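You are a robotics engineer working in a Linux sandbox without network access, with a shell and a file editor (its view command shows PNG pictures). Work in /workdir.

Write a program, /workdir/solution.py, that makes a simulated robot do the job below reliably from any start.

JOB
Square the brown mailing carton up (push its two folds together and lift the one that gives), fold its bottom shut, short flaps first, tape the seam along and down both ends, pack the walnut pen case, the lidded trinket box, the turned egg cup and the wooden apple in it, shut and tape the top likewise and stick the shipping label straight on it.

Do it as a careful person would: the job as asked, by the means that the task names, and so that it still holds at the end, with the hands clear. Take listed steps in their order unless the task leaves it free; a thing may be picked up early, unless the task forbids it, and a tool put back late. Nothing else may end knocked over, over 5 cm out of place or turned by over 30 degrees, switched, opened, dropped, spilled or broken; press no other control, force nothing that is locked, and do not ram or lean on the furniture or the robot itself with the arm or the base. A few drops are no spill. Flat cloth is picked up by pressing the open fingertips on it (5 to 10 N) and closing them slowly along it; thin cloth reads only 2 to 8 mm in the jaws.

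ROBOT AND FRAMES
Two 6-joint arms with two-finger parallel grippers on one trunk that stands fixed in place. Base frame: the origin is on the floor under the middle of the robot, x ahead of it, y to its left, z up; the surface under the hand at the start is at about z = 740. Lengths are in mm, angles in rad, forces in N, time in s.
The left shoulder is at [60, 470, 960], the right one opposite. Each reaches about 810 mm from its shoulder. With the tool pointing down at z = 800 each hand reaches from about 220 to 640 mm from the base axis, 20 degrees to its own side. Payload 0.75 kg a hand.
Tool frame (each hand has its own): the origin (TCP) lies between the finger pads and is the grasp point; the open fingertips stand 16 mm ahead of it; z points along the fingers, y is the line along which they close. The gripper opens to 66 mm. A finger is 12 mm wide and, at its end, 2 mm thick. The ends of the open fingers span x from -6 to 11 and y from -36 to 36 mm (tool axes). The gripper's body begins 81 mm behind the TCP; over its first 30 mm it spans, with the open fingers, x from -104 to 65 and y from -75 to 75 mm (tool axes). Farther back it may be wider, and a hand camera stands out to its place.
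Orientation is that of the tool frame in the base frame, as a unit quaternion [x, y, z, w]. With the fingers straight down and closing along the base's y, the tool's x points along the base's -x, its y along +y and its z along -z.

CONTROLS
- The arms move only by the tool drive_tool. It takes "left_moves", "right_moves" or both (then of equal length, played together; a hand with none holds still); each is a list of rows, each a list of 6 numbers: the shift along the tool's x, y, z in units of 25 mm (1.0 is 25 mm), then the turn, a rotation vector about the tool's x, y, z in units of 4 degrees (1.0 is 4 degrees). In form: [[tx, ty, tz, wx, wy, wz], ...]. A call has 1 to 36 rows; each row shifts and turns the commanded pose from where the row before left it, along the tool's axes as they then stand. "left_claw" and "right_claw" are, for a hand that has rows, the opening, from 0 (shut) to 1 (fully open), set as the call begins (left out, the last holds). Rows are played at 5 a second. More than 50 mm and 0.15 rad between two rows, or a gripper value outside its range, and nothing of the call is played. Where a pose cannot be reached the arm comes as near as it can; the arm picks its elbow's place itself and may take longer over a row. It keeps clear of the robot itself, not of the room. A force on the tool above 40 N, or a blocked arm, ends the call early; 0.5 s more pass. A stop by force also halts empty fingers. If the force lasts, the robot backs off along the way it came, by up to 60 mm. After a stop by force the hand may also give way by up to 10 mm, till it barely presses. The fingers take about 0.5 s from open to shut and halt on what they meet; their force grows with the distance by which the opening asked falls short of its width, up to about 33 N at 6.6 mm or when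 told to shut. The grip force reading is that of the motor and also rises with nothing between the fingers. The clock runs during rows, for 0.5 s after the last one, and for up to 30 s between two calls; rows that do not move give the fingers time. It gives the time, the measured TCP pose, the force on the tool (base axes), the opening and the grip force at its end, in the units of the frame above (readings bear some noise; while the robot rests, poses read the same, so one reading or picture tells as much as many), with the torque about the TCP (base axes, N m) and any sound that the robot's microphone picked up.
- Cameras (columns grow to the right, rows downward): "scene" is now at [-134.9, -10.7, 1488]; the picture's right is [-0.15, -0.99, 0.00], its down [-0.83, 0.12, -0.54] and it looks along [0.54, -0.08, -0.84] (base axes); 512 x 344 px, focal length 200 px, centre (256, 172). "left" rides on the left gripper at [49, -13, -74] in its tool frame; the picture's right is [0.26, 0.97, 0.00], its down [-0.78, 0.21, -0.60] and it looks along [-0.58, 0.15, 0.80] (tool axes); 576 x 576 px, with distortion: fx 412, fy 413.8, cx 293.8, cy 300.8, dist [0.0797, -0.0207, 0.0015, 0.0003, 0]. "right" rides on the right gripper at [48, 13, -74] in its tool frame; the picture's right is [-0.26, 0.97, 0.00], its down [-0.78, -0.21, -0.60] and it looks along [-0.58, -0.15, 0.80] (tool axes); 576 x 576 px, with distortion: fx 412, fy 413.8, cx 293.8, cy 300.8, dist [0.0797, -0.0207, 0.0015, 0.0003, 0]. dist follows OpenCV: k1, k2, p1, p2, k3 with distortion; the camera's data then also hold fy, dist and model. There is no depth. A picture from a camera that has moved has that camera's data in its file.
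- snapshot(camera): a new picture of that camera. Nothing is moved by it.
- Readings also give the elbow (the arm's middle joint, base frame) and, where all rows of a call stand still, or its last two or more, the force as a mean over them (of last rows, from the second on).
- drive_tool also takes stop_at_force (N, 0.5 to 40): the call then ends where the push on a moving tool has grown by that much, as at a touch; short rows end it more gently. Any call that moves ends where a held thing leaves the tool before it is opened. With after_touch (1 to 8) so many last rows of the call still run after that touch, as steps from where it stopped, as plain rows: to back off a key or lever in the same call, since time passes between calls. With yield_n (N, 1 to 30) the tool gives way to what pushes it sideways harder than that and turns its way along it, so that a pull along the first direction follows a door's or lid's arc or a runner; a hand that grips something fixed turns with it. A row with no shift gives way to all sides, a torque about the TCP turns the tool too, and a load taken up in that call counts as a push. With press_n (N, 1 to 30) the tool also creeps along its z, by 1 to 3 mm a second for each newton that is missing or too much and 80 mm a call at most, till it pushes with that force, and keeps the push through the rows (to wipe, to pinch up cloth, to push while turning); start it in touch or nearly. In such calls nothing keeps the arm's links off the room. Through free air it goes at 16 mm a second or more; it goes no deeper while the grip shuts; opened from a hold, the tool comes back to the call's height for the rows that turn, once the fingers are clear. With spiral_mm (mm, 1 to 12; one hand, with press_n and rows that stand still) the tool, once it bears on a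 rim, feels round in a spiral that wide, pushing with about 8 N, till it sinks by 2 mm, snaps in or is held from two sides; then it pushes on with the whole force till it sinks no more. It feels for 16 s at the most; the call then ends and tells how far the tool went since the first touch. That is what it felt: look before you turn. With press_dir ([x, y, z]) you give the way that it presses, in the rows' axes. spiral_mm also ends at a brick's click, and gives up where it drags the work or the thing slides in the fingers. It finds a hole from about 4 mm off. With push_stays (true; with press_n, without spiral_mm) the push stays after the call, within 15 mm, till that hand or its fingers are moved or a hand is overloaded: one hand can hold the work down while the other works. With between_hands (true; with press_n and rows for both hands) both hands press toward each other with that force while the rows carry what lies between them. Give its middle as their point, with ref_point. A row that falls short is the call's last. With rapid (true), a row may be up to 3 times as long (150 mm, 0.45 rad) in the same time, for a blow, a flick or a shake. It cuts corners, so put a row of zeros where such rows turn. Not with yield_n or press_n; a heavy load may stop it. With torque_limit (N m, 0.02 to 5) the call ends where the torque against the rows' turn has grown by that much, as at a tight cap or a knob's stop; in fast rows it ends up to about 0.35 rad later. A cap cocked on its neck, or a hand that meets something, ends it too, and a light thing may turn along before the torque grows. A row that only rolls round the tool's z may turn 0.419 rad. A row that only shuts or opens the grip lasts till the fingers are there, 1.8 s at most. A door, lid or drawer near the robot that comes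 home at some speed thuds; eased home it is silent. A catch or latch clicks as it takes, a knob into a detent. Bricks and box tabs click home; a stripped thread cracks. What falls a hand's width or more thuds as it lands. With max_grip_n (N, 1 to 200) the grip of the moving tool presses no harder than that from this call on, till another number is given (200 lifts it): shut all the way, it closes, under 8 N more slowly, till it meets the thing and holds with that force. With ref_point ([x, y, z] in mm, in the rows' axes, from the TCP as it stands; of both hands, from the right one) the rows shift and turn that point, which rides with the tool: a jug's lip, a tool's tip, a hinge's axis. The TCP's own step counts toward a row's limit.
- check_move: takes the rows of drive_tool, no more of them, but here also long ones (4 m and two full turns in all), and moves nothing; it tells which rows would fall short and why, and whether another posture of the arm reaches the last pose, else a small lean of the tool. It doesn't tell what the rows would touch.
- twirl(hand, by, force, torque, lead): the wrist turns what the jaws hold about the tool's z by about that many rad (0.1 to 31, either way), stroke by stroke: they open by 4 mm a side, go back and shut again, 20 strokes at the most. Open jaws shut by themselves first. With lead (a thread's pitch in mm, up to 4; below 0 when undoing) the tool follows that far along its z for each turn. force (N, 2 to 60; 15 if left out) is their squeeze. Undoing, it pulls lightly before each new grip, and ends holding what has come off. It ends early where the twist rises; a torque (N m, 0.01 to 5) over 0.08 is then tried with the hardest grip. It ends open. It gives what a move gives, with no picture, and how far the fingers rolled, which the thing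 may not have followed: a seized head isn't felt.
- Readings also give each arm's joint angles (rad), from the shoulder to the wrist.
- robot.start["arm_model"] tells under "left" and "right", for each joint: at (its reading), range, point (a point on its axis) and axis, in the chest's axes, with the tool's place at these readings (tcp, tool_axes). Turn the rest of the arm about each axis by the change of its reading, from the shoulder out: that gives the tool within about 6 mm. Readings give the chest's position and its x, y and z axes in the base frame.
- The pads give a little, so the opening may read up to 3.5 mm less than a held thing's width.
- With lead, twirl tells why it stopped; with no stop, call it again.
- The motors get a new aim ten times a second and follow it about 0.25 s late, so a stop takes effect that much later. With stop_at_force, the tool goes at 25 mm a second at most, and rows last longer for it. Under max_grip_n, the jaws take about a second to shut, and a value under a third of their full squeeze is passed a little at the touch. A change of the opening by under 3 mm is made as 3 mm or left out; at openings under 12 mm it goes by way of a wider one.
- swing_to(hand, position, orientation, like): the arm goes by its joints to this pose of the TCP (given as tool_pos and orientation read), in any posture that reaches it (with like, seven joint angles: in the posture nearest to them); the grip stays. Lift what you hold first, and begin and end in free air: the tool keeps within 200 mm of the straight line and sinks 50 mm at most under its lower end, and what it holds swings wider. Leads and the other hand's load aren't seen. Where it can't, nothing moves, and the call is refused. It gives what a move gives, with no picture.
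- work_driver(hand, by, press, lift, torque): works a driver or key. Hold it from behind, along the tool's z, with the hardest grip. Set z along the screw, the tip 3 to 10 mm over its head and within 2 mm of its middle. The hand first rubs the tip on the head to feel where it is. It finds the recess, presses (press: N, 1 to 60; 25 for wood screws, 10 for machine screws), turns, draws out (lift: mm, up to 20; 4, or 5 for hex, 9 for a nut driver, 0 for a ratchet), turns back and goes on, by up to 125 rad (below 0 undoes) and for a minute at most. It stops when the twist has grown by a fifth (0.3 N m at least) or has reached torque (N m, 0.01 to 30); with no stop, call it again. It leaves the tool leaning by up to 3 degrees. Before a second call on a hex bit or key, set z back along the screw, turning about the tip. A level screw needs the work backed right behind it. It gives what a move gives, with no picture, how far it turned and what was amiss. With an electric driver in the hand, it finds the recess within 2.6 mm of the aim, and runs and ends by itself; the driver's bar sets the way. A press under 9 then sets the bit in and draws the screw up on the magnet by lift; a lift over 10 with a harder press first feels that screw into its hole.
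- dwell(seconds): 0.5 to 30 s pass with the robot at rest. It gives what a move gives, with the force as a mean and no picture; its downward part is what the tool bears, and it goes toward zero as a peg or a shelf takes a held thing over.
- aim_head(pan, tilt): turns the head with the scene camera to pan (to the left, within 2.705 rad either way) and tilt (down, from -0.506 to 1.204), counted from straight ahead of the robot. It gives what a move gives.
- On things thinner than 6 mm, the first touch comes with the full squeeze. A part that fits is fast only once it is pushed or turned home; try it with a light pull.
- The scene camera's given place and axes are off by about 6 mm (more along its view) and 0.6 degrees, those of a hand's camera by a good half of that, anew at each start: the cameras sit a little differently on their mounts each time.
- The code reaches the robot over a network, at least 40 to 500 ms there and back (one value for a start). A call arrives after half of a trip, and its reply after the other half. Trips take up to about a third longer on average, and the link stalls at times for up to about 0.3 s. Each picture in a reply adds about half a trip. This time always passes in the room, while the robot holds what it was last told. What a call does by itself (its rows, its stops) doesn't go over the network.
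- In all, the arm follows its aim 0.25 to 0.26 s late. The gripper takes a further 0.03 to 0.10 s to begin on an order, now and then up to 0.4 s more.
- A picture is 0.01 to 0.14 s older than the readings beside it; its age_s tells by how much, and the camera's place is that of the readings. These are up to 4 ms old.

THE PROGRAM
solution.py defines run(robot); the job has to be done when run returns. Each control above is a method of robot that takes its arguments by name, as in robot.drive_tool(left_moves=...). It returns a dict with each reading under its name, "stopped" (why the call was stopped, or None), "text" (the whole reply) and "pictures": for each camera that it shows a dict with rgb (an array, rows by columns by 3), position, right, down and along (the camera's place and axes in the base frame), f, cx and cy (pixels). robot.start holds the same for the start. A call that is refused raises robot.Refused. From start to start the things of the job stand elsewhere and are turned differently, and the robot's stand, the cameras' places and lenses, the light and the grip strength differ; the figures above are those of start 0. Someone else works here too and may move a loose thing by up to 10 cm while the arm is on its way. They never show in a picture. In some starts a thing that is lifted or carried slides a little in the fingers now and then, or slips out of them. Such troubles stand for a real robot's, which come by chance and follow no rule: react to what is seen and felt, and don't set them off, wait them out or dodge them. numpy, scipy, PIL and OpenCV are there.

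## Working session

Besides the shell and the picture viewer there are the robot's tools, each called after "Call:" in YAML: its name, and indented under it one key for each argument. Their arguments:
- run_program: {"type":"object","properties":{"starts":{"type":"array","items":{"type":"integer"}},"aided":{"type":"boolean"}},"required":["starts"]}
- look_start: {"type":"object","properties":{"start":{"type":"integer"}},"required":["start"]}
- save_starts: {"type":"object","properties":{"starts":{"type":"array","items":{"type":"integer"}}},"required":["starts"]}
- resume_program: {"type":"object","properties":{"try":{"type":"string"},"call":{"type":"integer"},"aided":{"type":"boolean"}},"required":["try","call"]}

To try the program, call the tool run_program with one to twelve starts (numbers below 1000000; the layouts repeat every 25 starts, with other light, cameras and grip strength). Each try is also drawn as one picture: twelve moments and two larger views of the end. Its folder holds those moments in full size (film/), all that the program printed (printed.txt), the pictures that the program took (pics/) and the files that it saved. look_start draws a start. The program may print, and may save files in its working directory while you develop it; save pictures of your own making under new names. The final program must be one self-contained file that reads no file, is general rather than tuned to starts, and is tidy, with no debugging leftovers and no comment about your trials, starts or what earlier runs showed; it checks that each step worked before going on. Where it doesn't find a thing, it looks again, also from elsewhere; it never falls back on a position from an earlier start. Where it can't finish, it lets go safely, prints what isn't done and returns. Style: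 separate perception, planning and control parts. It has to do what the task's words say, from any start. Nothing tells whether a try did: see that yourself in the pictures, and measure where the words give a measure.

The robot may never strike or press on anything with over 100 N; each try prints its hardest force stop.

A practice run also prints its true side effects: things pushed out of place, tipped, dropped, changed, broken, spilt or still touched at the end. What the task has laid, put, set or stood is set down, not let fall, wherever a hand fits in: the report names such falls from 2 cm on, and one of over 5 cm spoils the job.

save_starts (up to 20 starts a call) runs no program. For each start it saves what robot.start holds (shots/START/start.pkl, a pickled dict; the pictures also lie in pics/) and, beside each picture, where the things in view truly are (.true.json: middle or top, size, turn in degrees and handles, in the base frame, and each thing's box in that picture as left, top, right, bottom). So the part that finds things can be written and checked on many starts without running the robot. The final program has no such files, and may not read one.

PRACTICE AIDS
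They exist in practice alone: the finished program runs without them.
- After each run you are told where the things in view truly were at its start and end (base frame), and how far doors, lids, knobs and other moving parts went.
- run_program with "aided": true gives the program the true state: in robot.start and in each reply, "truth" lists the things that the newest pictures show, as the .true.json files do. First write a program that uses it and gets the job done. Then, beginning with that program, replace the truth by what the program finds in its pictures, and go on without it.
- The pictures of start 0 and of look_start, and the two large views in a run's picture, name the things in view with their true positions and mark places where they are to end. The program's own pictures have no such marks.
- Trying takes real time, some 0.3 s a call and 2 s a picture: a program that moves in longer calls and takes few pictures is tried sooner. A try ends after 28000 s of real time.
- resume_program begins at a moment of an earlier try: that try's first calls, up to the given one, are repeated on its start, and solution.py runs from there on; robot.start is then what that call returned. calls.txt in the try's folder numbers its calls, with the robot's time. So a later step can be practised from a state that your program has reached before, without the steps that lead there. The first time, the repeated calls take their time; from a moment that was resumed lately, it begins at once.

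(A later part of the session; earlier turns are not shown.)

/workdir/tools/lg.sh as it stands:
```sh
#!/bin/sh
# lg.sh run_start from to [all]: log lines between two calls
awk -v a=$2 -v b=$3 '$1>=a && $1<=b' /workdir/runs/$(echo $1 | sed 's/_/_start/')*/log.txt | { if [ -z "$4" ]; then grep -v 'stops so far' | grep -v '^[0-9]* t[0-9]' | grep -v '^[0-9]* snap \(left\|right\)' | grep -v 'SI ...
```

Call:
run_program:
  starts: [87,88,89,91,93,94,97,79,82,92,95,96]
  aided: true

```text
start 87: the program ran to its end; ended at 1928 s after 1051 calls; force stops 0; side effects: none; picture: runs/082_start87/film.png
truly, at the start (base frame, mm): brown mailing carton middle [403.0, -99.0, 742.0], turned -71.0 degrees; walnut pen case middle [649.0, -178.0, 753.0], turned -72.0 degrees; brown mailing carton inside top [361.0, -113.0, 813.0], turned -71.0 degrees; lidded trinket box middle [563.0, 93.0, 761.0], turned -29.0 degrees; turned egg cup middle [373.0, 65.0, 761.0], turned -85.0 degrees; wooden apple middle [326.0, 157.0, 760.0], turned 24.0 degrees; shipping label middle [669.0, 130.0, 815.0], turned -74.0 degrees; brown mailing carton back bottom flap middle [366.0, -259.0, 751.0], turned to 0.0 degrees (shut 90.0, open 0.0); brown mailing carton back wall middle [448.0, -232.0, 751.0], turned to 178.0 degrees (shut 90.0, open 0.0); brown mailing carton front bottom flap middle [321.0, -126.0, 742.0], turned to 0.0 degrees (shut 90.0, open 0.0); brown mailing carton left bottom flap middle [314.0, -92.0, 748.0], turned to 0.0 degrees (shut 90.0, open 0.0); brown mailing carton left wall middle [392.0, -66.0, 748.0], turned to 2.0 degrees (shut 90.0, open 0.0); brown mailing carton back top flap middle [530.0, -204.0, 751.0], turned to 0.0 degrees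 (shut 90.0, open 0.0); brown mailing carton front top flap middle [485.0, -72.0, 742.0], turned to 0.0 degrees (shut 90.0, open 0.0); brown mailing carton left top flap middle [470.0, -40.0, 748.0], turned to 0.0 degrees (shut 90.0, open 0.0); red tape gun middle [552.0, -476.0, 769.0], turned 0.0 degrees
truly, at the end (base frame, mm): brown mailing carton middle [435.0, -27.0, 792.0], turned -46.0 degrees; shipping label middle [407.0, -52.0, 845.0], turned -135.0 degrees
truly, parts that move: brown mailing carton back bottom flap turns from 90 (shut) to 0 (open) degrees: 0 at the start, -1.1 to 90.3 on the way, 90 at the end; brown mailing carton back wall turns from 90 (shut) to 0 (open) degrees: 178 at the start, 45 to 178 on the way, 89.8 at the end; brown mailing carton front bottom flap turns from 90 (shut) to 0 (open) degrees: 0 at the start, -1.5 to 90.3 on the way, 89.9 at the end; brown mailing carton left bottom flap turns from 90 (shut) to 0 (open) degrees: 0 at the start, 0 to 92 on the way, 89.7 at the end; brown mailing carton left wall turns from 90 (shut) to 0 (open) degrees: 2 at the start, 2 to 135 on the way, 90.2 at the end; brown mailing carton back top flap turns from 90 (shut) to 0 (open) degrees: 0 at the start, -118.5 to 90.3 on the way, 90.2 at the end; brown mailing carton front top flap turns from 90 (shut) to 0 (open) degrees: 0 at the start, -116.8 to 90.3 on the way, 90.2 at the end; brown mailing carton left top flap turns from 90 (shut) to 0 (open) degrees: 0 at the start, 0 to 98.3 on the way, 89.9 at the end
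Trouble with the step 'spread the flaps': the flaps don't stay spread.
failed at call 557
ended at call 1051

start 88: the program ran to its end; ended at 1852 s after 1085 calls; force stops 0; side effects: none; picture: runs/082_start88/film.png
truly, at the start (base frame, mm): brown mailing carton middle [434.0, -127.0, 742.0], turned -94.0 degrees; walnut pen case middle [669.0, -128.0, 753.0], turned -63.0 degrees; brown mailing carton inside top [390.0, -124.0, 813.0], turned -94.0 degrees; lidded trinket box middle [380.0, 60.0, 761.0], turned 75.0 degrees; turned egg cup middle [386.0, 141.0, 761.0], turned 141.0 degrees; wooden apple middle [456.0, 30.0, 760.0], turned -93.0 degrees; shipping label middle [593.0, 45.0, 815.0], turned -66.0 degrees; brown mailing carton back bottom flap middle [338.0, -261.0, 751.0], turned to 0.0 degrees (shut 90.0, open 0.0); brown mailing carton back wall middle [424.0, -267.0, 751.0], turned to 178.0 degrees (shut 90.0, open 0.0); brown mailing carton front bottom flap middle [348.0, -121.0, 742.0], turned to 0.0 degrees (shut 90.0, open 0.0); brown mailing carton left bottom flap middle [354.0, -87.0, 748.0], turned to 0.0 degrees (shut 90.0, open 0.0); brown mailing carton left wall middle [437.0, -92.0, 748.0], turned to 2.0 degrees (shut 90.0, open 0.0); brown mailing carton back top flap middle [511.0, -273.0, 751.0], turned to 0.0 degrees (shut 90.0, open 0.0); brown mailing carton front top flap middle [520.0, -134.0, 742.0], turned to 0.0 degrees (shut 90.0, open 0.0); brown mailing carton left top flap middle [519.0, -98.0, 748.0], turned to 0.0 degrees (shut 90.0, open 0.0); red tape gun middle [470.0, -467.0, 769.0], turned 10.0 degrees
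truly, at the end (base frame, mm): brown mailing carton middle [438.0, -41.0, 792.0], turned -47.0 degrees; shipping label middle [411.0, -71.0, 845.0], turned -137.0 degrees
truly, parts that move: brown mailing carton back bottom flap turns from 90 (shut) to 0 (open) degrees: 0 at the start, -0.9 to 90.3 on the way, 90 at the end; brown mailing carton back wall turns from 90 (shut) to 0 (open) degrees: 178 at the start, 45 to 178 on the way, 89.6 at the end; brown mailing carton front bottom flap turns from 90 (shut) to 0 (open) degrees: 0 at the start, -2.5 to 90.3 on the way, 90 at the end; brown mailing carton left bottom flap turns from 90 (shut) to 0 (open) degrees: 0 at the start, -0.5 to 92.1 on the way, 89.8 at the end; brown mailing carton left wall turns from 90 (shut) to 0 (open) degrees: 2 at the start, 2 to 135 on the way, 90.4 at the end; brown mailing carton back top flap turns from 90 (shut) to 0 (open) degrees: 0 at the start, -124.8 to 90.3 on the way, 90.2 at the end; brown mailing carton front top flap turns from 90 (shut) to 0 (open) degrees: 0 at the start, -116.1 to 90.3 on the way, 90.2 at the end; brown mailing carton left top flap turns from 90 (shut) to 0 (open) degrees: 0 at the start, 0 to 102 on the way, 89.9 at the end
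ended at call 1085

start 89: the program ran to its end; ended at 1219 s after 666 calls; force stops 0; side effects: none; picture: runs/082_start89/film.png
truly, at the start (base frame, mm): brown mailing carton middle [407.0, -147.0, 742.0], turned -93.0 degrees; walnut pen case middle [646.0, -175.0, 753.0], turned -80.0 degrees; brown mailing carton inside top [362.0, -144.0, 813.0], turned -93.0 degrees; lidded trinket box middle [582.0, -11.0, 761.0], turned -37.0 degrees; turned egg cup middle [354.0, 25.0, 761.0], turned -161.0 degrees; wooden apple middle [545.0, 83.0, 760.0], turned -143.0 degrees; shipping label middle [666.0, 105.0, 815.0], turned -94.0 degrees; brown mailing carton back wall middle [398.0, -286.0, 751.0], turned to 178.0 degrees (shut 90.0, open 0.0); brown mailing carton back top flap middle [485.0, -292.0, 751.0], turned to 0.0 degrees (shut 90.0, open 0.0); brown mailing carton back bottom flap middle [312.0, -281.0, 751.0], turned to 0.0 degrees (shut 90.0, open 0.0); brown mailing carton front top flap middle [493.0, -152.0, 742.0], turned to 0.0 degrees (shut 90.0, open 0.0); brown mailing carton left wall middle [409.0, -112.0, 748.0], turned to 2.0 degrees (shut 90.0, open 0.0); brown mailing carton left top flap middle [491.0, -117.0, 748.0], turned to 0.0 degrees (shut 90.0, open 0.0); brown mailing carton front bottom flap middle [321.0, -142.0, 742.0], turned to 0.0 degrees (shut 90.0, open 0.0); brown mailing carton left bottom flap middle [327.0, -107.0, 748.0], turned to 0.0 degrees (shut 90.0, open 0.0); red tape gun middle [564.0, -501.0, 769.0], turned 1.0 degrees
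truly, at the end (base frame, mm): brown mailing carton middle [434.0, -49.0, 792.0], turned -47.0 degrees; walnut pen case middle [646.0, -175.0, 753.0], turned -80.0 degrees; brown mailing carton inside top [381.0, -98.0, 748.0], turned -47.0 degrees; lidded trinket box middle [614.0, -71.0, 761.0], turned -41.0 degrees; turned egg cup middle [601.0, -381.0, 761.0], turned -104.0 degrees; wooden apple middle [403.0, -590.0, 760.0], turned -38.0 degrees; shipping label middle [666.0, 105.0, 815.0], turned -94.0 degrees; brown mailing carton back top flap middle [304.0, -170.0, 854.0], turned to -71.9 degrees (shut 90.0, open 0.0); brown mailing carton right top flap middle [454.0, -176.0, 875.0], turned to -0.0 degrees (shut 90.0, open 0.0)
truly, parts that move: brown mailing carton back wall turns from 90 (shut) to 0 (open) degrees: 178 at the start, 45 to 178 on the way, 89.8 at the end; brown mailing carton back top flap turns from 90 (shut) to 0 (open) degrees: 0 at the start, -130.6 to 4.6 on the way, -71.9 at the end; brown mailing carton back bottom flap turns from 90 (shut) to 0 (open) degrees: 0 at the start, 0 to 90.3 on the way, 90.1 at the end; brown mailing carton front top flap turns from 90 (shut) to 0 (open) degrees: 0 at the start, -115.6 to 4.3 on the way, -63.7 at the end; brown mailing carton left wall turns from 90 (shut) to 0 (open) degrees: 2 at the start, 2 to 135 on the way, 90.2 at the end; brown mailing carton left top flap turns from 90 (shut) to 0 (open) degrees: 0 at the start, 0 to 0 on the way, -0 at the end; brown mailing carton front bottom flap turns from 90 (shut) to 0 (open) degrees: 0 at the start, -0.2 to 90.4 on the way, 90.1 at the end; brown mailing carton left bottom flap turns from 90 (shut) to 0 (open) degrees: 0 at the start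, 0 to 92.6 on the way, 89.9 at the end
Trouble with the step 'make room': the trinket box has been moved.
failed at call 89
Trouble with the step 'pack the pen case': the pen case doesn't get into the carton.
failed at call 566
Trouble with the step 'pack the pen case': the pen case doesn't get into the carton.
failed at call 579
Trouble with the step 'pack the pen case': the pen case doesn't get into the carton.
failed at call 593
Trouble with the step 'pack the pen case': the pen case doesn't get into the carton.
failed at call 606
Trouble with the step 'pack the pen case': the pen case doesn't get into the carton.
failed at call 619
Trouble with the step 'pack the pen case': the pen case doesn't get into the carton.
failed at call 632
Trouble with the step 'pack the pen case': the pen case doesn't get into the carton.
failed at call 645
Trouble with the step 'pack the pen case': the pen case doesn't get into the carton.
failed at call 660
Not done from pack the pen case call 666

start 91: the program ran to its end; ended at 1766 s after 1011 calls; force stops 0; side effects: none; picture: runs/082_start91/film.png
truly, at the start (base frame, mm): brown mailing carton middle [405.0, -250.0, 742.0], turned -90.0 degrees; walnut pen case middle [620.0, -185.0, 753.0], turned 36.0 degrees; brown mailing carton inside top [360.0, -250.0, 813.0], turned -90.0 degrees; lidded trinket box middle [301.0, -90.0, 761.0], turned 109.0 degrees; turned egg cup middle [335.0, 2.0, 761.0], turned -83.0 degrees; wooden apple middle [488.0, -67.0, 760.0], turned -130.0 degrees; shipping label middle [598.0, -20.0, 815.0], turned -90.0 degrees; brown mailing carton back wall middle [405.0, -390.0, 751.0], turned to 178.0 degrees (shut 90.0, open 0.0); brown mailing carton back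 bottom flap middle [319.0, -390.0, 751.0], turned to 0.0 degrees (shut 90.0, open 0.0); brown mailing carton back top flap middle [491.0, -390.0, 751.0], turned to 0.0 degrees (shut 90.0, open 0.0); red tape gun middle [434.0, -626.0, 769.0], turned 10.0 degrees; brown mailing carton front bottom flap middle [319.0, -250.0, 742.0], turned to 0.0 degrees (shut 90.0, open 0.0); brown mailing carton front top flap middle [491.0, -250.0, 742.0], turned to 0.0 degrees (shut 90.0, open 0.0); brown mailing carton left wall middle [405.0, -215.0, 748.0], turned to 2.0 degrees (shut 90.0, open 0.0); brown mailing carton left bottom flap middle [322.0, -215.0, 748.0], turned to 0.0 degrees (shut 90.0, open 0.0); brown mailing carton left top flap middle [487.0, -215.0, 748.0], turned to 0.0 degrees (shut 90.0, open 0.0)
truly, at the end (base frame, mm): brown mailing carton middle [429.0, -29.0, 792.0], turned -48.0 degrees; shipping label middle [406.0, -52.0, 845.0], turned -136.0 degrees
truly, parts that move: brown mailing carton back wall turns from 90 (shut) to 0 (open) degrees: 178 at the start, 45 to 178 on the way, 90.2 at the end; brown mailing carton back bottom flap turns from 90 (shut) to 0 (open) degrees: 0 at the start, -1.8 to 90.3 on the way, 90.1 at the end; brown mailing carton back top flap turns from 90 (shut) to 0 (open) degrees: 0 at the start, -126.1 to 90.3 on the way, 90.2 at the end; brown mailing carton front bottom flap turns from 90 (shut) to 0 (open) degrees: 0 at the start, -2.3 to 90.4 on the way, 90 at the end; brown mailing carton front top flap turns from 90 (shut) to 0 (open) degrees: 0 at the start, -115.6 to 90.3 on the way, 90.2 at the end; brown mailing carton left wall turns from 90 (shut) to 0 (open) degrees: 2 at the start, 2 to 135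 on the way, 89.8 at the end; brown mailing carton left bottom flap turns from 90 (shut) to 0 (open) degrees: 0 at the start, 0 to 95.2 on the way, 89.7 at the end; brown mailing carton left top flap turns from 90 (shut) to 0 (open) degrees: 0 at the start, 0 to 95.9 on the way, 89.9 at the end
Trouble with the step 'tape the bottom': a move was stopped (stopped in row 10 (right hand): the held thing left the tool; the commanded pose is now the measured one).
failed at call 349
ended at call 1011

start 93: the program ran to its end; ended at 1812 s after 1157 calls; force stops 0; side effects: none; picture: runs/082_start93/film.png
truly, at the start (base frame, mm): brown mailing carton middle [371.0, -154.0, 742.0], turned -108.0 degrees; walnut pen case middle [578.0, 9.0, 753.0], turned 63.0 degrees; brown mailing carton inside top [329.0, -140.0, 813.0], turned -108.0 degrees; lidded trinket box middle [295.0, 116.0, 761.0], turned 170.0 degrees; turned egg cup middle [403.0, 114.0, 761.0], turned 11.0 degrees; wooden apple middle [284.0, 212.0, 760.0], turned -164.0 degrees; shipping label middle [487.0, 170.0, 815.0], turned -96.0 degrees; brown mailing carton left wall middle [383.0, -121.0, 748.0], turned to 2.0 degrees (shut 90.0, open 0.0); brown mailing carton left top flap middle [461.0, -147.0, 748.0], turned to 0.0 degrees (shut 90.0, open 0.0); brown mailing carton front top flap middle [453.0, -181.0, 742.0], turned to 0.0 degrees (shut 90.0, open 0.0); brown mailing carton left bottom flap middle [304.0, -95.0, 748.0], turned to 0.0 degrees (shut 90.0, open 0.0); brown mailing carton front bottom flap middle [290.0, -127.0, 742.0], turned to 0.0 degrees (shut 90.0, open 0.0); brown mailing carton back wall middle [327.0, -287.0, 751.0], turned to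 178.0 degrees (shut 90.0, open 0.0); brown mailing carton back top flap middle [409.0, -314.0, 751.0], turned to 0.0 degrees (shut 90.0, open 0.0); brown mailing carton back bottom flap middle [245.0, -259.0, 751.0], turned to 0.0 degrees (shut 90.0, open 0.0); label feeder middle [520.0, 167.0, 777.0], turned -96.0 degrees
truly, at the end (base frame, mm): brown mailing carton middle [434.0, -22.0, 792.0], turned -46.0 degrees; shipping label middle [408.0, -49.0, 845.0], turned -136.0 degrees; red tape gun middle [411.0, -481.0, 769.0], turned 8.0 degrees
truly, parts that move: brown mailing carton left wall turns from 90 (shut) to 0 (open) degrees: 2 at the start, 2 to 135 on the way, 89.9 at the end; brown mailing carton left top flap turns from 90 (shut) to 0 (open) degrees: 0 at the start, 0 to 94.9 on the way, 89.9 at the end; brown mailing carton front top flap turns from 90 (shut) to 0 (open) degrees: 0 at the start, -114.6 to 90.3 on the way, 90.3 at the end; brown mailing carton left bottom flap turns from 90 (shut) to 0 (open) degrees: 0 at the start, -0.3 to 93 on the way, 89.7 at the end; brown mailing carton front bottom flap turns from 90 (shut) to 0 (open) degrees: 0 at the start, -0.9 to 90.3 on the way, 89.9 at the end; brown mailing carton back wall turns from 90 (shut) to 0 (open) degrees: 178 at the start, 45 to 178 on the way, 90.1 at the end; brown mailing carton back top flap turns from 90 (shut) to 0 (open) degrees: 0 at the start, -120.6 to 90.3 on the way, 90.2 at the end; brown mailing carton back bottom flap turns from 90 (shut) to 0 (open) degrees: 0 at the start, -0.6 to 90.2 on the way, 90 at the end
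ended at call 1157

start 94: the program ran to its end; ended at 922 s after 603 calls; force stops 0; side effects: none; picture: runs/082_start94/film.png
truly, at the start (base frame, mm): brown mailing carton middle [468.0, -26.0, 742.0], turned -82.0 degrees; walnut pen case middle [675.0, -150.0, 753.0], turned -90.0 degrees; brown mailing carton inside top [424.0, -32.0, 813.0], turned -82.0 degrees; lidded trinket box middle [318.0, 168.0, 761.0], turned 64.0 degrees; turned egg cup middle [423.0, 127.0, 761.0], turned -4.0 degrees; wooden apple middle [432.0, 204.0, 760.0], turned -64.0 degrees; shipping label middle [649.0, 173.0, 815.0], turned -88.0 degrees; brown mailing carton back bottom flap middle [401.0, -177.0, 751.0], turned to 0.0 degrees (shut 90.0, open 0.0); brown mailing carton front bottom flap middle [383.0, -38.0, 742.0], turned to 0.0 degrees (shut 90.0, open 0.0); brown mailing carton left bottom flap middle [382.0, -3.0, 748.0], turned to 0.0 degrees (shut 90.0, open 0.0); brown mailing carton back wall middle [487.0, -165.0, 751.0], turned to 178.0 degrees (shut 90.0, open 0.0); brown mailing carton left wall middle [464.0, 9.0, 748.0], turned to 2.0 degrees (shut 90.0, open 0.0); brown mailing carton back top flap middle [573.0, -153.0, 751.0], turned to 0.0 degrees (shut 90.0, open 0.0); brown mailing carton front top flap middle [554.0, -15.0, 742.0], turned to 0.0 degrees (shut 90.0, open 0.0); brown mailing carton left top flap middle [545.0, 20.0, 748.0], turned to 0.0 degrees (shut 90.0, open 0.0); red tape gun middle [474.0, -378.0, 769.0], turned 14.0 degrees
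truly, at the end (base frame, mm): brown mailing carton middle [391.0, -144.0, 861.0], turned 25.0 degrees; walnut pen case middle [675.0, -150.0, 753.0], turned -90.0 degrees; brown mailing carton inside top [361.0, -79.0, 906.0], turned 25.0 degrees; lidded trinket box middle [401.0, -472.0, 761.0], turned 78.0 degrees; turned egg cup middle [502.0, 130.0, 761.0], turned -35.0 degrees; wooden apple middle [601.0, -426.0, 760.0], turned -34.0 degrees; shipping label middle [649.0, 173.0, 815.0], turned -88.0 degrees
truly, parts that move: brown mailing carton back bottom flap turns from 90 (shut) to 0 (open) degrees: 0 at the start, -0.1 to 90.1 on the way, 90.1 at the end; brown mailing carton front bottom flap turns from 90 (shut) to 0 (open) degrees: 0 at the start, -1.3 to 90.3 on the way, 90.2 at the end; brown mailing carton left bottom flap turns from 90 (shut) to 0 (open) degrees: 0 at the start, 0 to 95.3 on the way, 89.8 at the end; brown mailing carton back wall turns from 90 (shut) to 0 (open) degrees: 178 at the start, 45 to 178 on the way, 89.6 at the end; brown mailing carton left wall turns from 90 (shut) to 0 (open) degrees: 2 at the start, 2 to 135 on the way, 90.4 at the end; brown mailing carton back top flap turns from 90 (shut) to 0 (open) degrees: 0 at the start, -0.3 to 5 on the way, 0.7 at the end; brown mailing carton front top flap turns from 90 (shut) to 0 (open) degrees: 0 at the start, -0.2 to 4.1 on the way, -0.2 at the end; brown mailing carton left top flap turns from 90 (shut) to 0 (open) degrees: 0 at the start, 0 to 0 on the way, -0 at the end
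Trouble with the step 'tape the bottom': the tape isn't on all of the seam.
failed at call 531
Trouble with the step 'tape the bottom': there is no room or reach to turn the carton.
failed at call 565
Trouble with the step 'tape the bottom': there is no room or reach to turn the carton.
failed at call 571
Trouble with the step 'tape the bottom': there is no room or reach to turn the carton.
failed at call 577
Trouble with the step 'tape the bottom': there is no room or reach to turn the carton.
failed at call 583
Trouble with the step 'tape the bottom': there is no room or reach to turn the carton.
failed at call 589
Trouble with the step 'tape the bottom': there is no room or reach to turn the carton.
failed at call 595
Trouble with the step 'tape the bottom': there is no room or reach to turn the carton.
failed at call 601
Not done from tape the bottom call 603

start 97: the program ran to its end; ended at 1650 s after 1028 calls; force stops 0; side effects: none; picture: runs/082_start97/film.png
truly, at the start (base frame, mm): brown mailing carton middle [319.0, -112.0, 742.0], turned -89.0 degrees; walnut pen case middle [560.0, -150.0, 753.0], turned -64.0 degrees; brown mailing carton inside top [274.0, -113.0, 813.0], turned -89.0 degrees; lidded trinket box middle [290.0, 137.0, 761.0], turned -1.0 degrees; turned egg cup middle [313.0, 62.0, 761.0], turned 44.0 degrees; wooden apple middle [529.0, -15.0, 760.0], turned 80.0 degrees; shipping label middle [458.0, 116.0, 815.0], turned -59.0 degrees; label feeder middle [486.0, 133.0, 777.0], turned -59.0 degrees; brown mailing carton back wall middle [322.0, -252.0, 751.0], turned to 178.0 degrees (shut 90.0, open 0.0); brown mailing carton back top flap middle [408.0, -250.0, 751.0], turned to 0.0 degrees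 (shut 90.0, open 0.0); brown mailing carton left wall middle [318.0, -77.0, 748.0], turned to 2.0 degrees (shut 90.0, open 0.0); brown mailing carton left top flap middle [400.0, -75.0, 748.0], turned to 0.0 degrees (shut 90.0, open 0.0); brown mailing carton left bottom flap middle [236.0, -79.0, 748.0], turned to 0.0 degrees (shut 90.0, open 0.0); brown mailing carton back bottom flap middle [235.0, -254.0, 751.0], turned to 0.0 degrees (shut 90.0, open 0.0); brown mailing carton front top flap middle [405.0, -110.0, 742.0], turned to 0.0 degrees (shut 90.0, open 0.0); red tape gun middle [411.0, -436.0, 769.0], turned 21.0 degrees
truly, at the end (base frame, mm): brown mailing carton middle [431.0, -23.0, 792.0], turned -46.0 degrees; shipping label middle [405.0, -56.0, 845.0], turned -134.0 degrees; red tape gun middle [411.0, -441.0, 769.0], turned 19.0 degrees
truly, parts that move: brown mailing carton back wall turns from 90 (shut) to 0 (open) degrees: 178 at the start, 45 to 178 on the way, 90.2 at the end; brown mailing carton back top flap turns from 90 (shut) to 0 (open) degrees: 0 at the start, -129.3 to 90.3 on the way, 90.2 at the end; brown mailing carton left wall turns from 90 (shut) to 0 (open) degrees: 2 at the start, 2 to 135 on the way, 89.8 at the end; brown mailing carton left top flap turns from 90 (shut) to 0 (open) degrees: 0 at the start, 0 to 92.9 on the way, 89.9 at the end; brown mailing carton left bottom flap turns from 90 (shut) to 0 (open) degrees: 0 at the start, 0 to 92.4 on the way, 89.8 at the end; brown mailing carton back bottom flap turns from 90 (shut) to 0 (open) degrees: 0 at the start, -1.6 to 90.3 on the way, 90.2 at the end; brown mailing carton front top flap turns from 90 (shut) to 0 (open) degrees: 0 at the start,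 -108.1 to 90.3 on the way, 90.3 at the end; brown mailing carton front bottom flap turns from 90 (shut) to 0 (open) degrees: 0 at the start, -4.5 to 90.3 on the way, 90 at the end
Trouble with the step 'make room': the pen case has been moved.
failed at call 91
ended at call 1028

start 79: the program ran to its end; ended at 2015 s after 1204 calls; force stops 0; side effects: none; picture: runs/082_start79/film.png
truly, at the start (base frame, mm): walnut pen case middle [667.0, -227.0, 753.0], turned -71.0 degrees; brown mailing carton inside top [360.0, -150.0, 813.0], turned -90.0 degrees; lidded trinket box middle [514.0, 12.0, 761.0], turned -66.0 degrees; turned egg cup middle [420.0, 12.0, 761.0], turned 89.0 degrees; wooden apple middle [360.0, 170.0, 760.0], turned -154.0 degrees; shipping label middle [598.0, 80.0, 815.0], turned -90.0 degrees; brown mailing carton back bottom flap middle [319.0, -290.0, 751.0], turned to 0.0 degrees (shut 90.0, open 0.0); brown mailing carton back wall middle [405.0, -290.0, 751.0], turned to 178.0 degrees (shut 90.0, open 0.0); brown mailing carton front bottom flap middle [319.0, -150.0, 742.0], turned to 0.0 degrees (shut 90.0, open 0.0); brown mailing carton left bottom flap middle [323.0, -115.0, 748.0], turned to 0.0 degrees (shut 90.0, open 0.0); brown mailing carton left wall middle [405.0, -115.0, 748.0], turned to 2.0 degrees (shut 90.0, open 0.0); brown mailing carton back top flap middle [491.0, -290.0, 751.0], turned to 0.0 degrees (shut 90.0, open 0.0); brown mailing carton front top flap middle [491.0, -150.0, 742.0], turned to 0.0 degrees (shut 90.0, open 0.0); brown mailing carton left top flap middle [487.0, -115.0, 748.0], turned to 0.0 degrees (shut 90.0, open 0.0); vane hub middle [650.0, 565.0,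 753.0], turned -90.0 degrees; red tape gun middle [434.0, -526.0, 769.0], turned 10.0 degrees
truly, at the end (base frame, mm): brown mailing carton middle [329.0, -132.0, 792.0], turned 134.0 degrees; shipping label middle [411.0, -59.0, 845.0], turned -135.0 degrees; red tape gun middle [441.0, -532.0, 769.0], turned 9.0 degrees
truly, parts that move: brown mailing carton back bottom flap turns from 90 (shut) to 0 (open) degrees: 0 at the start, 0 to 90.1 on the way, 90 at the end; brown mailing carton back wall turns from 90 (shut) to 0 (open) degrees: 178 at the start, 45 to 178 on the way, 90.4 at the end; brown mailing carton front bottom flap turns from 90 (shut) to 0 (open) degrees: 0 at the start, -1.6 to 90.4 on the way, 90 at the end; brown mailing carton left bottom flap turns from 90 (shut) to 0 (open) degrees: 0 at the start, 0 to 93.7 on the way, 89.7 at the end; brown mailing carton left wall turns from 90 (shut) to 0 (open) degrees: 2 at the start, 2 to 135 on the way, 89.6 at the end; brown mailing carton back top flap turns from 90 (shut) to 0 (open) degrees: 0 at the start, -124.7 to 90.3 on the way, 90.1 at the end; brown mailing carton front top flap turns from 90 (shut) to 0 (open) degrees: 0 at the start, -116.2 to 90.3 on the way, 90.1 at the end; brown mailing carton left top flap turns from 90 (shut) to 0 (open) degrees: 0 at the start, 0 to 93.6 on the way, 89.8 at the end
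Trouble with the step 'pack the apple': the apple has been moved.
failed at call 615
Trouble with the step 'tape the top': the tape isn't on all of the seam.
failed at call 917
ended at call 1204

start 82: the program ran to its end; ended at 1952 s after 1124 calls; force stops 0; side effects: none; picture: runs/082_start82/film.png
truly, at the start (base frame, mm): brown mailing carton middle [392.0, -262.0, 742.0], turned -94.0 degrees; walnut pen case middle [596.0, -255.0, 753.0], turned -87.0 degrees; brown mailing carton inside top [348.0, -258.0, 813.0], turned -94.0 degrees; lidded trinket box middle [382.0, 24.0, 761.0], turned 18.0 degrees; turned egg cup middle [281.0, -94.0, 761.0], turned 19.0 degrees; wooden apple middle [401.0, -84.0, 760.0], turned -66.0 degrees; shipping label middle [554.0, -49.0, 815.0], turned -83.0 degrees; brown mailing carton back wall middle [383.0, -401.0, 751.0], turned to 178.0 degrees (shut 90.0, open 0.0); brown mailing carton back bottom flap middle [297.0, -395.0, 751.0], turned to 0.0 degrees (shut 90.0, open 0.0); brown mailing carton front bottom flap middle [306.0, -256.0, 742.0], turned to 0.0 degrees (shut 90.0, open 0.0); brown mailing carton back top flap middle [469.0, -407.0, 751.0], turned to 0.0 degrees (shut 90.0, open 0.0); brown mailing carton left bottom flap middle [313.0, -221.0, 748.0], turned to 0.0 degrees (shut 90.0, open 0.0); brown mailing carton left wall middle [395.0, -227.0, 748.0], turned to 2.0 degrees (shut 90.0, open 0.0); brown mailing carton front top flap middle [479.0, -267.0, 742.0], turned to 0.0 degrees (shut 90.0, open 0.0); brown mailing carton left top flap middle [477.0, -232.0, 748.0], turned to 0.0 degrees (shut 90.0, open 0.0); label feeder middle [587.0, -45.0, 777.0],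 turned -83.0 degrees
truly, at the end (base frame, mm): brown mailing carton middle [438.0, -34.0, 792.0], turned -48.0 degrees; shipping label middle [408.0, -67.0, 845.0], turned -137.0 degrees
truly, parts that move: brown mailing carton back wall turns from 90 (shut) to 0 (open) degrees: 178 at the start, 45 to 178 on the way, 89.4 at the end; brown mailing carton back bottom flap turns from 90 (shut) to 0 (open) degrees: 0 at the start, 0 to 90.3 on the way, 90.1 at the end; brown mailing carton front bottom flap turns from 90 (shut) to 0 (open) degrees: 0 at the start, 0 to 90.3 on the way, 90 at the end; brown mailing carton back top flap turns from 90 (shut) to 0 (open) degrees: 0 at the start, -129.7 to 90.3 on the way, 90.2 at the end; brown mailing carton left bottom flap turns from 90 (shut) to 0 (open) degrees: 0 at the start, -0.1 to 92.6 on the way, 89.7 at the end; brown mailing carton left wall turns from 90 (shut) to 0 (open) degrees: 2 at the start, 2 to 135 on the way, 90.6 at the end; brown mailing carton front top flap turns from 90 (shut) to 0 (open) degrees: 0 at the start, -102.4 to 90.3 on the way, 90.2 at the end; brown mailing carton left top flap turns from 90 (shut) to 0 (open) degrees: 0 at the start, 0 to 100.8 on the way, 89.9 at the end
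Trouble with the step 'tape the top': the tape has torn.
failed at call 920
ended at call 1124

start 92: the program ran to its end; ended at 1678 s after 928 calls; force stops 0; side effects: none; picture: runs/082_start92/film.png
truly, at the start (base frame, mm): brown mailing carton middle [425.0, -132.0, 742.0], turned -93.0 degrees; walnut pen case middle [590.0, -140.0, 753.0], turned 91.0 degrees; brown mailing carton inside top [380.0, -129.0, 813.0], turned -93.0 degrees; lidded trinket box middle [410.0, 57.0, 761.0], turned -61.0 degrees; turned egg cup middle [675.0, -163.0, 761.0], turned -79.0 degrees; wooden apple middle [311.0, 50.0, 760.0], turned -69.0 degrees; shipping label middle [618.0, 109.0, 815.0], turned -107.0 degrees; brown mailing carton left bottom flap middle [345.0, -92.0, 748.0], turned to 0.0 degrees (shut 90.0, open 0.0); brown mailing carton back bottom flap middle [330.0, -266.0, 751.0], turned to 0.0 degrees (shut 90.0, open 0.0); brown mailing carton left wall middle [427.0, -97.0, 748.0], turned to 2.0 degrees (shut 90.0, open 0.0); brown mailing carton back wall middle [416.0, -272.0, 751.0], turned to 178.0 degrees (shut 90.0, open 0.0); brown mailing carton front bottom flap middle [339.0, -127.0, 742.0], turned to 0.0 degrees (shut 90.0, open 0.0); brown mailing carton back top flap middle [502.0, -277.0, 751.0], turned to 0.0 degrees (shut 90.0, open 0.0); brown mailing carton left top flap middle [509.0, -102.0, 748.0], turned to 0.0 degrees (shut 90.0, open 0.0); brown mailing carton front top flap middle [511.0, -137.0, 742.0], turned to 0.0 degrees (shut 90.0, open 0.0); label feeder middle [649.0, 99.0, 777.0], turned -107.0 degrees
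truly, at the end (base frame, mm): brown mailing carton middle [437.0, -32.0, 792.0], turned -50.0 degrees; shipping label middle [412.0, -54.0, 845.0], turned -139.0 degrees
truly, parts that move: brown mailing carton left bottom flap turns from 90 (shut) to 0 (open) degrees: 0 at the start, -0.4 to 95.2 on the way, 89.7 at the end; brown mailing carton back bottom flap turns from 90 (shut) to 0 (open) degrees: 0 at the start, -1.1 to 90.3 on the way, 90 at the end; brown mailing carton left wall turns from 90 (shut) to 0 (open) degrees: 2 at the start, 2 to 135 on the way, 89.8 at the end; brown mailing carton back wall turns from 90 (shut) to 0 (open) degrees: 178 at the start, 45 to 178 on the way, 90.2 at the end; brown mailing carton front bottom flap turns from 90 (shut) to 0 (open) degrees: 0 at the start, -1.5 to 90.3 on the way, 90 at the end; brown mailing carton back top flap turns from 90 (shut) to 0 (open) degrees: 0 at the start, -118.7 to 90.3 on the way, 90.2 at the end; brown mailing carton left top flap turns from 90 (shut) to 0 (open) degrees: 0 at the start, 0 to 95 on the way, 89.9 at the end; brown mailing carton front top flap turns from 90 (shut) to 0 (open) degrees: 0 at the start, -119.2 to 90.3 on the way, 90.2 at the end
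ended at call 928

start 95: the program ran to its end; ended at 2090 s after 1296 calls; force stops 0; side effects: none; picture: runs/082_start95/film.png
truly, at the start (base frame, mm): walnut pen case middle [635.0, -234.0, 753.0], turned 50.0 degrees; brown mailing carton inside top [360.0, -150.0, 813.0], turned -90.0 degrees; lidded trinket box middle [581.0, -46.0, 761.0], turned -99.0 degrees; turned egg cup middle [515.0, 40.0, 761.0], turned 63.0 degrees; wooden apple middle [346.0, 152.0, 760.0], turned 65.0 degrees; shipping label middle [598.0, 80.0, 815.0], turned -90.0 degrees; brown mailing carton back wall middle [405.0, -290.0, 751.0], turned to 178.0 degrees (shut 90.0, open 0.0); brown mailing carton left wall middle [405.0, -115.0, 748.0], turned to 2.0 degrees (shut 90.0, open 0.0); brown mailing carton back bottom flap middle [319.0, -290.0, 751.0], turned to 0.0 degrees (shut 90.0, open 0.0); brown mailing carton front bottom flap middle [319.0, -150.0, 742.0], turned to 0.0 degrees (shut 90.0, open 0.0); brown mailing carton left bottom flap middle [323.0, -115.0, 748.0], turned to 0.0 degrees (shut 90.0, open 0.0); brown mailing carton back top flap middle [491.0, -290.0, 751.0], turned to 0.0 degrees (shut 90.0, open 0.0); brown mailing carton front top flap middle [491.0, -150.0, 742.0], turned to 0.0 degrees (shut 90.0, open 0.0); brown mailing carton left top flap middle [487.0, -115.0, 748.0], turned to 0.0 degrees (shut 90.0, open 0.0); label feeder middle [631.0, 80.0, 777.0], turned -90.0 degrees; red tape gun middle [434.0, -526.0, 769.0], turned 10.0 degrees
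truly, at the end (base frame, mm): brown mailing carton middle [342.0, -143.0, 792.0], turned 138.0 degrees; shipping label middle [413.0, -65.0, 845.0], turned -131.0 degrees; red tape gun middle [440.0, -532.0, 769.0], turned 8.0 degrees
truly, parts that move: brown mailing carton back wall turns from 90 (shut) to 0 (open) degrees: 178 at the start, 45 to 178 on the way, 89.6 at the end; brown mailing carton left wall turns from 90 (shut) to 0 (open) degrees: 2 at the start, 2 to 135 on the way, 90.4 at the end; brown mailing carton back bottom flap turns from 90 (shut) to 0 (open) degrees: 0 at the start, 0 to 90.2 on the way, 90 at the end; brown mailing carton front bottom flap turns from 90 (shut) to 0 (open) degrees: 0 at the start, -0.1 to 90.3 on the way, 90 at the end; brown mailing carton left bottom flap turns from 90 (shut) to 0 (open) degrees: 0 at the start, 0 to 93.5 on the way, 89.7 at the end; brown mailing carton back top flap turns from 90 (shut) to 0 (open) degrees: 0 at the start, -122.1 to 90.3 on the way, 90.2 at the end; brown mailing carton front top flap turns from 90 (shut) to 0 (open) degrees: 0 at the start, -116.4 to 90.3 on the way, 90.1 at the end; brown mailing carton left top flap turns from 90 (shut) to 0 (open) degrees: 0 at the start, 0 to 94 on the way, 89.8 at the end
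Trouble with the step 'tape the bottom': the roller doesn't run along the seam.
failed at call 377
Trouble with the step 'tape the top': the tape isn't on all of the seam.
failed at call 1011
ended at call 1296

start 96: the program ran to its end; ended at 1742 s after 1123 calls; force stops 0; side effects: none; picture: runs/082_start96/film.png
truly, at the start (base frame, mm): brown mailing carton middle [389.0, -126.0, 742.0], turned -97.0 degrees; walnut pen case middle [647.0, -152.0, 753.0], turned 98.0 degrees; brown mailing carton inside top [345.0, -120.0, 813.0], turned -97.0 degrees; lidded trinket box middle [571.0, -29.0, 761.0], turned 96.0 degrees; turned egg cup middle [447.0, 32.0, 761.0], turned 132.0 degrees; wooden apple middle [311.0, 122.0, 760.0], turned -156.0 degrees; shipping label middle [643.0, 98.0, 815.0], turned -105.0 degrees; brown mailing carton back wall middle [371.0, -265.0, 751.0], turned to 178.0 degrees (shut 90.0, open 0.0); brown mailing carton back bottom flap middle [285.0, -254.0, 751.0], turned to 0.0 degrees (shut 90.0, open 0.0); brown mailing carton back top flap middle [457.0, -276.0, 751.0], turned to 0.0 degrees (shut 90.0, open 0.0); brown mailing carton front bottom flap middle [303.0, -115.0, 742.0], turned to 0.0 degrees (shut 90.0, open 0.0); brown mailing carton left wall middle [393.0, -91.0, 748.0], turned to 2.0 degrees (shut 90.0, open 0.0); brown mailing carton left bottom flap middle [311.0, -81.0, 748.0], turned to 0.0 degrees (shut 90.0, open 0.0); brown mailing carton front top flap middle [474.0, -137.0, 742.0], turned to 0.0 degrees (shut 90.0, open 0.0); brown mailing carton left top flap middle [475.0, -101.0, 748.0], turned to 0.0 degrees (shut 90.0, open 0.0); label feeder middle [675.0, 89.0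, 777.0], turned -105.0 degrees
truly, at the end (base frame, mm): brown mailing carton middle [436.0, -36.0, 792.0], turned -47.0 degrees; shipping label middle [409.0, -63.0, 845.0], turned -137.0 degrees
truly, parts that move: brown mailing carton back wall turns from 90 (shut) to 0 (open) degrees: 178 at the start, 45 to 178 on the way, 89.8 at the end; brown mailing carton back bottom flap turns from 90 (shut) to 0 (open) degrees: 0 at the start, -1.5 to 90.3 on the way, 90 at the end; brown mailing carton back top flap turns from 90 (shut) to 0 (open) degrees: 0 at the start, -122.7 to 90.3 on the way, 90.2 at the end; brown mailing carton front bottom flap turns from 90 (shut) to 0 (open) degrees: 0 at the start, -3.6 to 90.3 on the way, 90 at the end; brown mailing carton left wall turns from 90 (shut) to 0 (open) degrees: 2 at the start, 2 to 135 on the way, 90.2 at the end; brown mailing carton left bottom flap turns from 90 (shut) to 0 (open) degrees: 0 at the start, 0 to 92.3 on the way, 89.7 at the end; brown mailing carton front top flap turns from 90 (shut) to 0 (open) degrees: 0 at the start, -117.4 to 90.3 on the way, 90.3 at the end; brown mailing carton left top flap turns from 90 (shut) to 0 (open) degrees: 0 at the start, 0 to 103.2 on the way, 89.9 at the end
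Trouble with the step 'pack the trinket box': the trinket box has been moved.
failed at call 588
Trouble with the step 'tape the top': a move was stopped (stopped in row 33 (right hand): the held thing left the tool; the commanded pose is now the measured one).
failed at call 911
ended at call 1123
```

```bash
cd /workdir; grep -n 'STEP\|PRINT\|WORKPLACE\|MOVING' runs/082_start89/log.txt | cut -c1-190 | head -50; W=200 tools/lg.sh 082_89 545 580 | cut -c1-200
```

```text
1:0 STEP 0 look round t0
51:43 STEP 1 make room t95
63:47 WORKPLACE ([], ['egg cup']) 0.6s
64:47 MOVING [('right', 33, array([351.3,  27.7]), 0), ('right', 19, array([ 600., -380.]), 0)] 0.0s
68:49 MOVING [('right', 30, array([354.8,  28.1]), 0), ('right', 19, array([ 600., -380.]), 0)] 0.0s
103:76 WORKPLACE ([], []) 0.6s
104:76 MOVING None 0.0s
105:76 MOVING None 0.0s
106:76 MOVING None 0.1s
116:80 MOVING [('right', 22, array([581.4,  -6.7]), 40), ('right', 20, array([ 440., -590.]), 40)] 0.1s
120:82 MOVING [('right', 20, array([585.7,  -7.6]), 40), ('right', 20, array([ 440., -590.]), 40)] 0.1s
129:89 PRINT Trouble with the step 'make room': the trinket box has been moved.
131:89 PRINT failed at call 89
147:99 WORKPLACE ([], ['trinket box']) 0.6s
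148:99 MOVING None 0.0s
149:99 MOVING None 0.0s
150:99 MOVING None 0.0s
151:99 MOVING None 0.0s
163:103 WORKPLACE ([], []) 0.6s
164:103 MOVING None 0.0s
165:103 MOVING None 0.0s
166:103 MOVING None 0.1s
176:107 MOVING [('right', 0, array([613.1, -66.9]), 40), ('right', 20, array([ 440., -590.]), 40)] 0.1s
182:111 MOVING None 0.0s
183:111 MOVING None 0.0s
184:111 MOVING [('right', 15, array([613.1, -67.1]), 30), ('right', 15, array([ 480., -440.]), 30)] 0.1s
185:111 MOVING [('right', 3, array([ 420., -455.]), 0), ('right', 3, array([381.3, -89. ]), 0)] 0.0s
186:111 MOVING None 0.0s
187:111 MOVING None 0.0s
188:111 MOVING None 0.0s
189:111 MOVING None 0.0s
202:116 WORKPLACE ([], []) 0.6s
203:116 MOVING None 0.0s
204:116 MOVING None 0.1s
214:120 MOVING None 0.0s
215:120 MOVING [('left', 19, array([546.4,  88.4]), 10), ('left', 18, array([420.,  10.]), 10)] 0.6s
221:124 MOVING [('left', 21, array([545. ,  86.7]), 10), ('left', 18, array([420.,  10.]), 10)] 0.6s
254:150 MOVING [('right', 14, array([419.8,  11.9]), 10), ('right', 16, array([ 400., -590.]), 10)] 0.0s
260:154 MOVING [('right', 13, array([420.9,  10.7]), 10), ('right', 16, array([ 400., -590.]), 10)] 0.0s
300:186 WORKPLACE ([], []) 0.5s
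301:186 MOVING None 0.0s
302:186 STEP 2 square the carton up t327
362:237 STEP 3 stand it bottom up t430
389:260 STEP 4 fold the bottom shut t468
487:349 STEP 5 tape the bottom t609
632:469 STEP 6 tip the carton over t855
661:495 STEP 7 stand it upright t911
689:519 STEP 8 spread the flaps t950
731:558 STEP 9 pack the pen case t1018
749:566 MOVING None 0.0s
556 snap scene btf=-72
558 TRACK spread_flaps:2680<attempt:3165 [380.4 -96. 792.2] yaw -46.5 lean 90.0 [-72. 0. -64. 0.] err [-1.7 -0.4 0.2] spread 0.0 yaw 0.6 2.7s
558 STEP 9 pack the pen case t1018
559 snap scene btf=-72
561 TRACK fetch:2483<pack:2509 [380.5 -96.1 792.2] yaw -46.5 lean 90.0 [-72. 0. -64. 0.] err [-1.6 -0.5 0.2] spread 0.0 yaw 0.6 0.2s
562 snap scene btf=-72
562 SIGHT pen case None False [ 644.7 -170.5] -79 0.2s
562 SIGHT trinket box None False [613. -66.8] 0 0.1s
563 snap scene btf=-72
563 SIGHT pen case None False [ 644.7 -170.5] -79 0.5s
563 SIGHT trinket box None False [613. -66.8] 0 0.1s
566 SIGHT pen case right True [ 644.8 -171.7] -79 err [-1.1 0.8] 0.7 age 0 0.5s
566 SIGHT trinket box right True [613.5 -67.8] 0 err [-0.5 0.7] 0.0 age 0 0.1s
566 MOVING None 0.0s
566 MOVING None 0.0s
566 MOVING None 0.0s
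566 MOVING None 0.0s
566 MOVING None 0.0s
566 MOVING None 0.0s
566 MOVING None 0.0s
566 MOVING None 0.0s
566 MOVING None 0.0s
566 MOVING None 0.0s
566 MOVING None 0.0s
566 MOVING None 0.0s
566 MOVING None 0.0s
566 MOVING None 0.0s
566 PRINT Trouble with the step 'pack the pen case': the pen case doesn't get into the carton.
566 at attempt:3165 > <lambda>:3080 > pack:2516
566 PRINT failed at call 566
573 snap scene btf=-72
575 TRACK fetch:2483<pack:2509 [380.6 -96. 792.2] yaw -46.5 lean 90.0 [-72. 0. -64. 0.] err [-1.5 -0.4 0.2] spread 0.0 yaw 0.6 0.2s
576 snap scene btf=-72
576 SIGHT pen case None False [ 644.8 -171.7] -79 0.2s
576 SIGHT trinket box None False [613.5 -67.8] 0 0.1s
577 snap scene btf=-72
577 SIGHT pen case None False [ 644.8 -171.7] -79 0.5s
577 SIGHT trinket box None False [613.5 -67.8] 0 0.1s
579 SIGHT pen case right True [ 644.8 -171.5] -79 err [-1.2 0.9] 0.6 age 0 0.6s
579 SIGHT trinket box right True [613.2 -67.8] 0 err [-0.8 0.6] 0.0 age 0 0.2s
579 MOVING None 0.0s
579 MOVING None 0.0s
579 MOVING None 0.0s
579 MOVING None 0.0s
579 MOVING None 0.0s
579 MOVING None 0.0s
579 MOVING None 0.0s
579 MOVING None 0.0s
579 MOVING None 0.0s
579 MOVING None 0.0s
579 MOVING None 0.0s
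579 MOVING None 0.0s
579 MOVING None 0.0s
579 MOVING None 0.0s
579 PRINT Trouble with the step 'pack the pen case': the pen case doesn't get into the carton.
579 at attempt:3165 > <lambda>:3080 > pack:2516
579 PRINT failed at call 579
```

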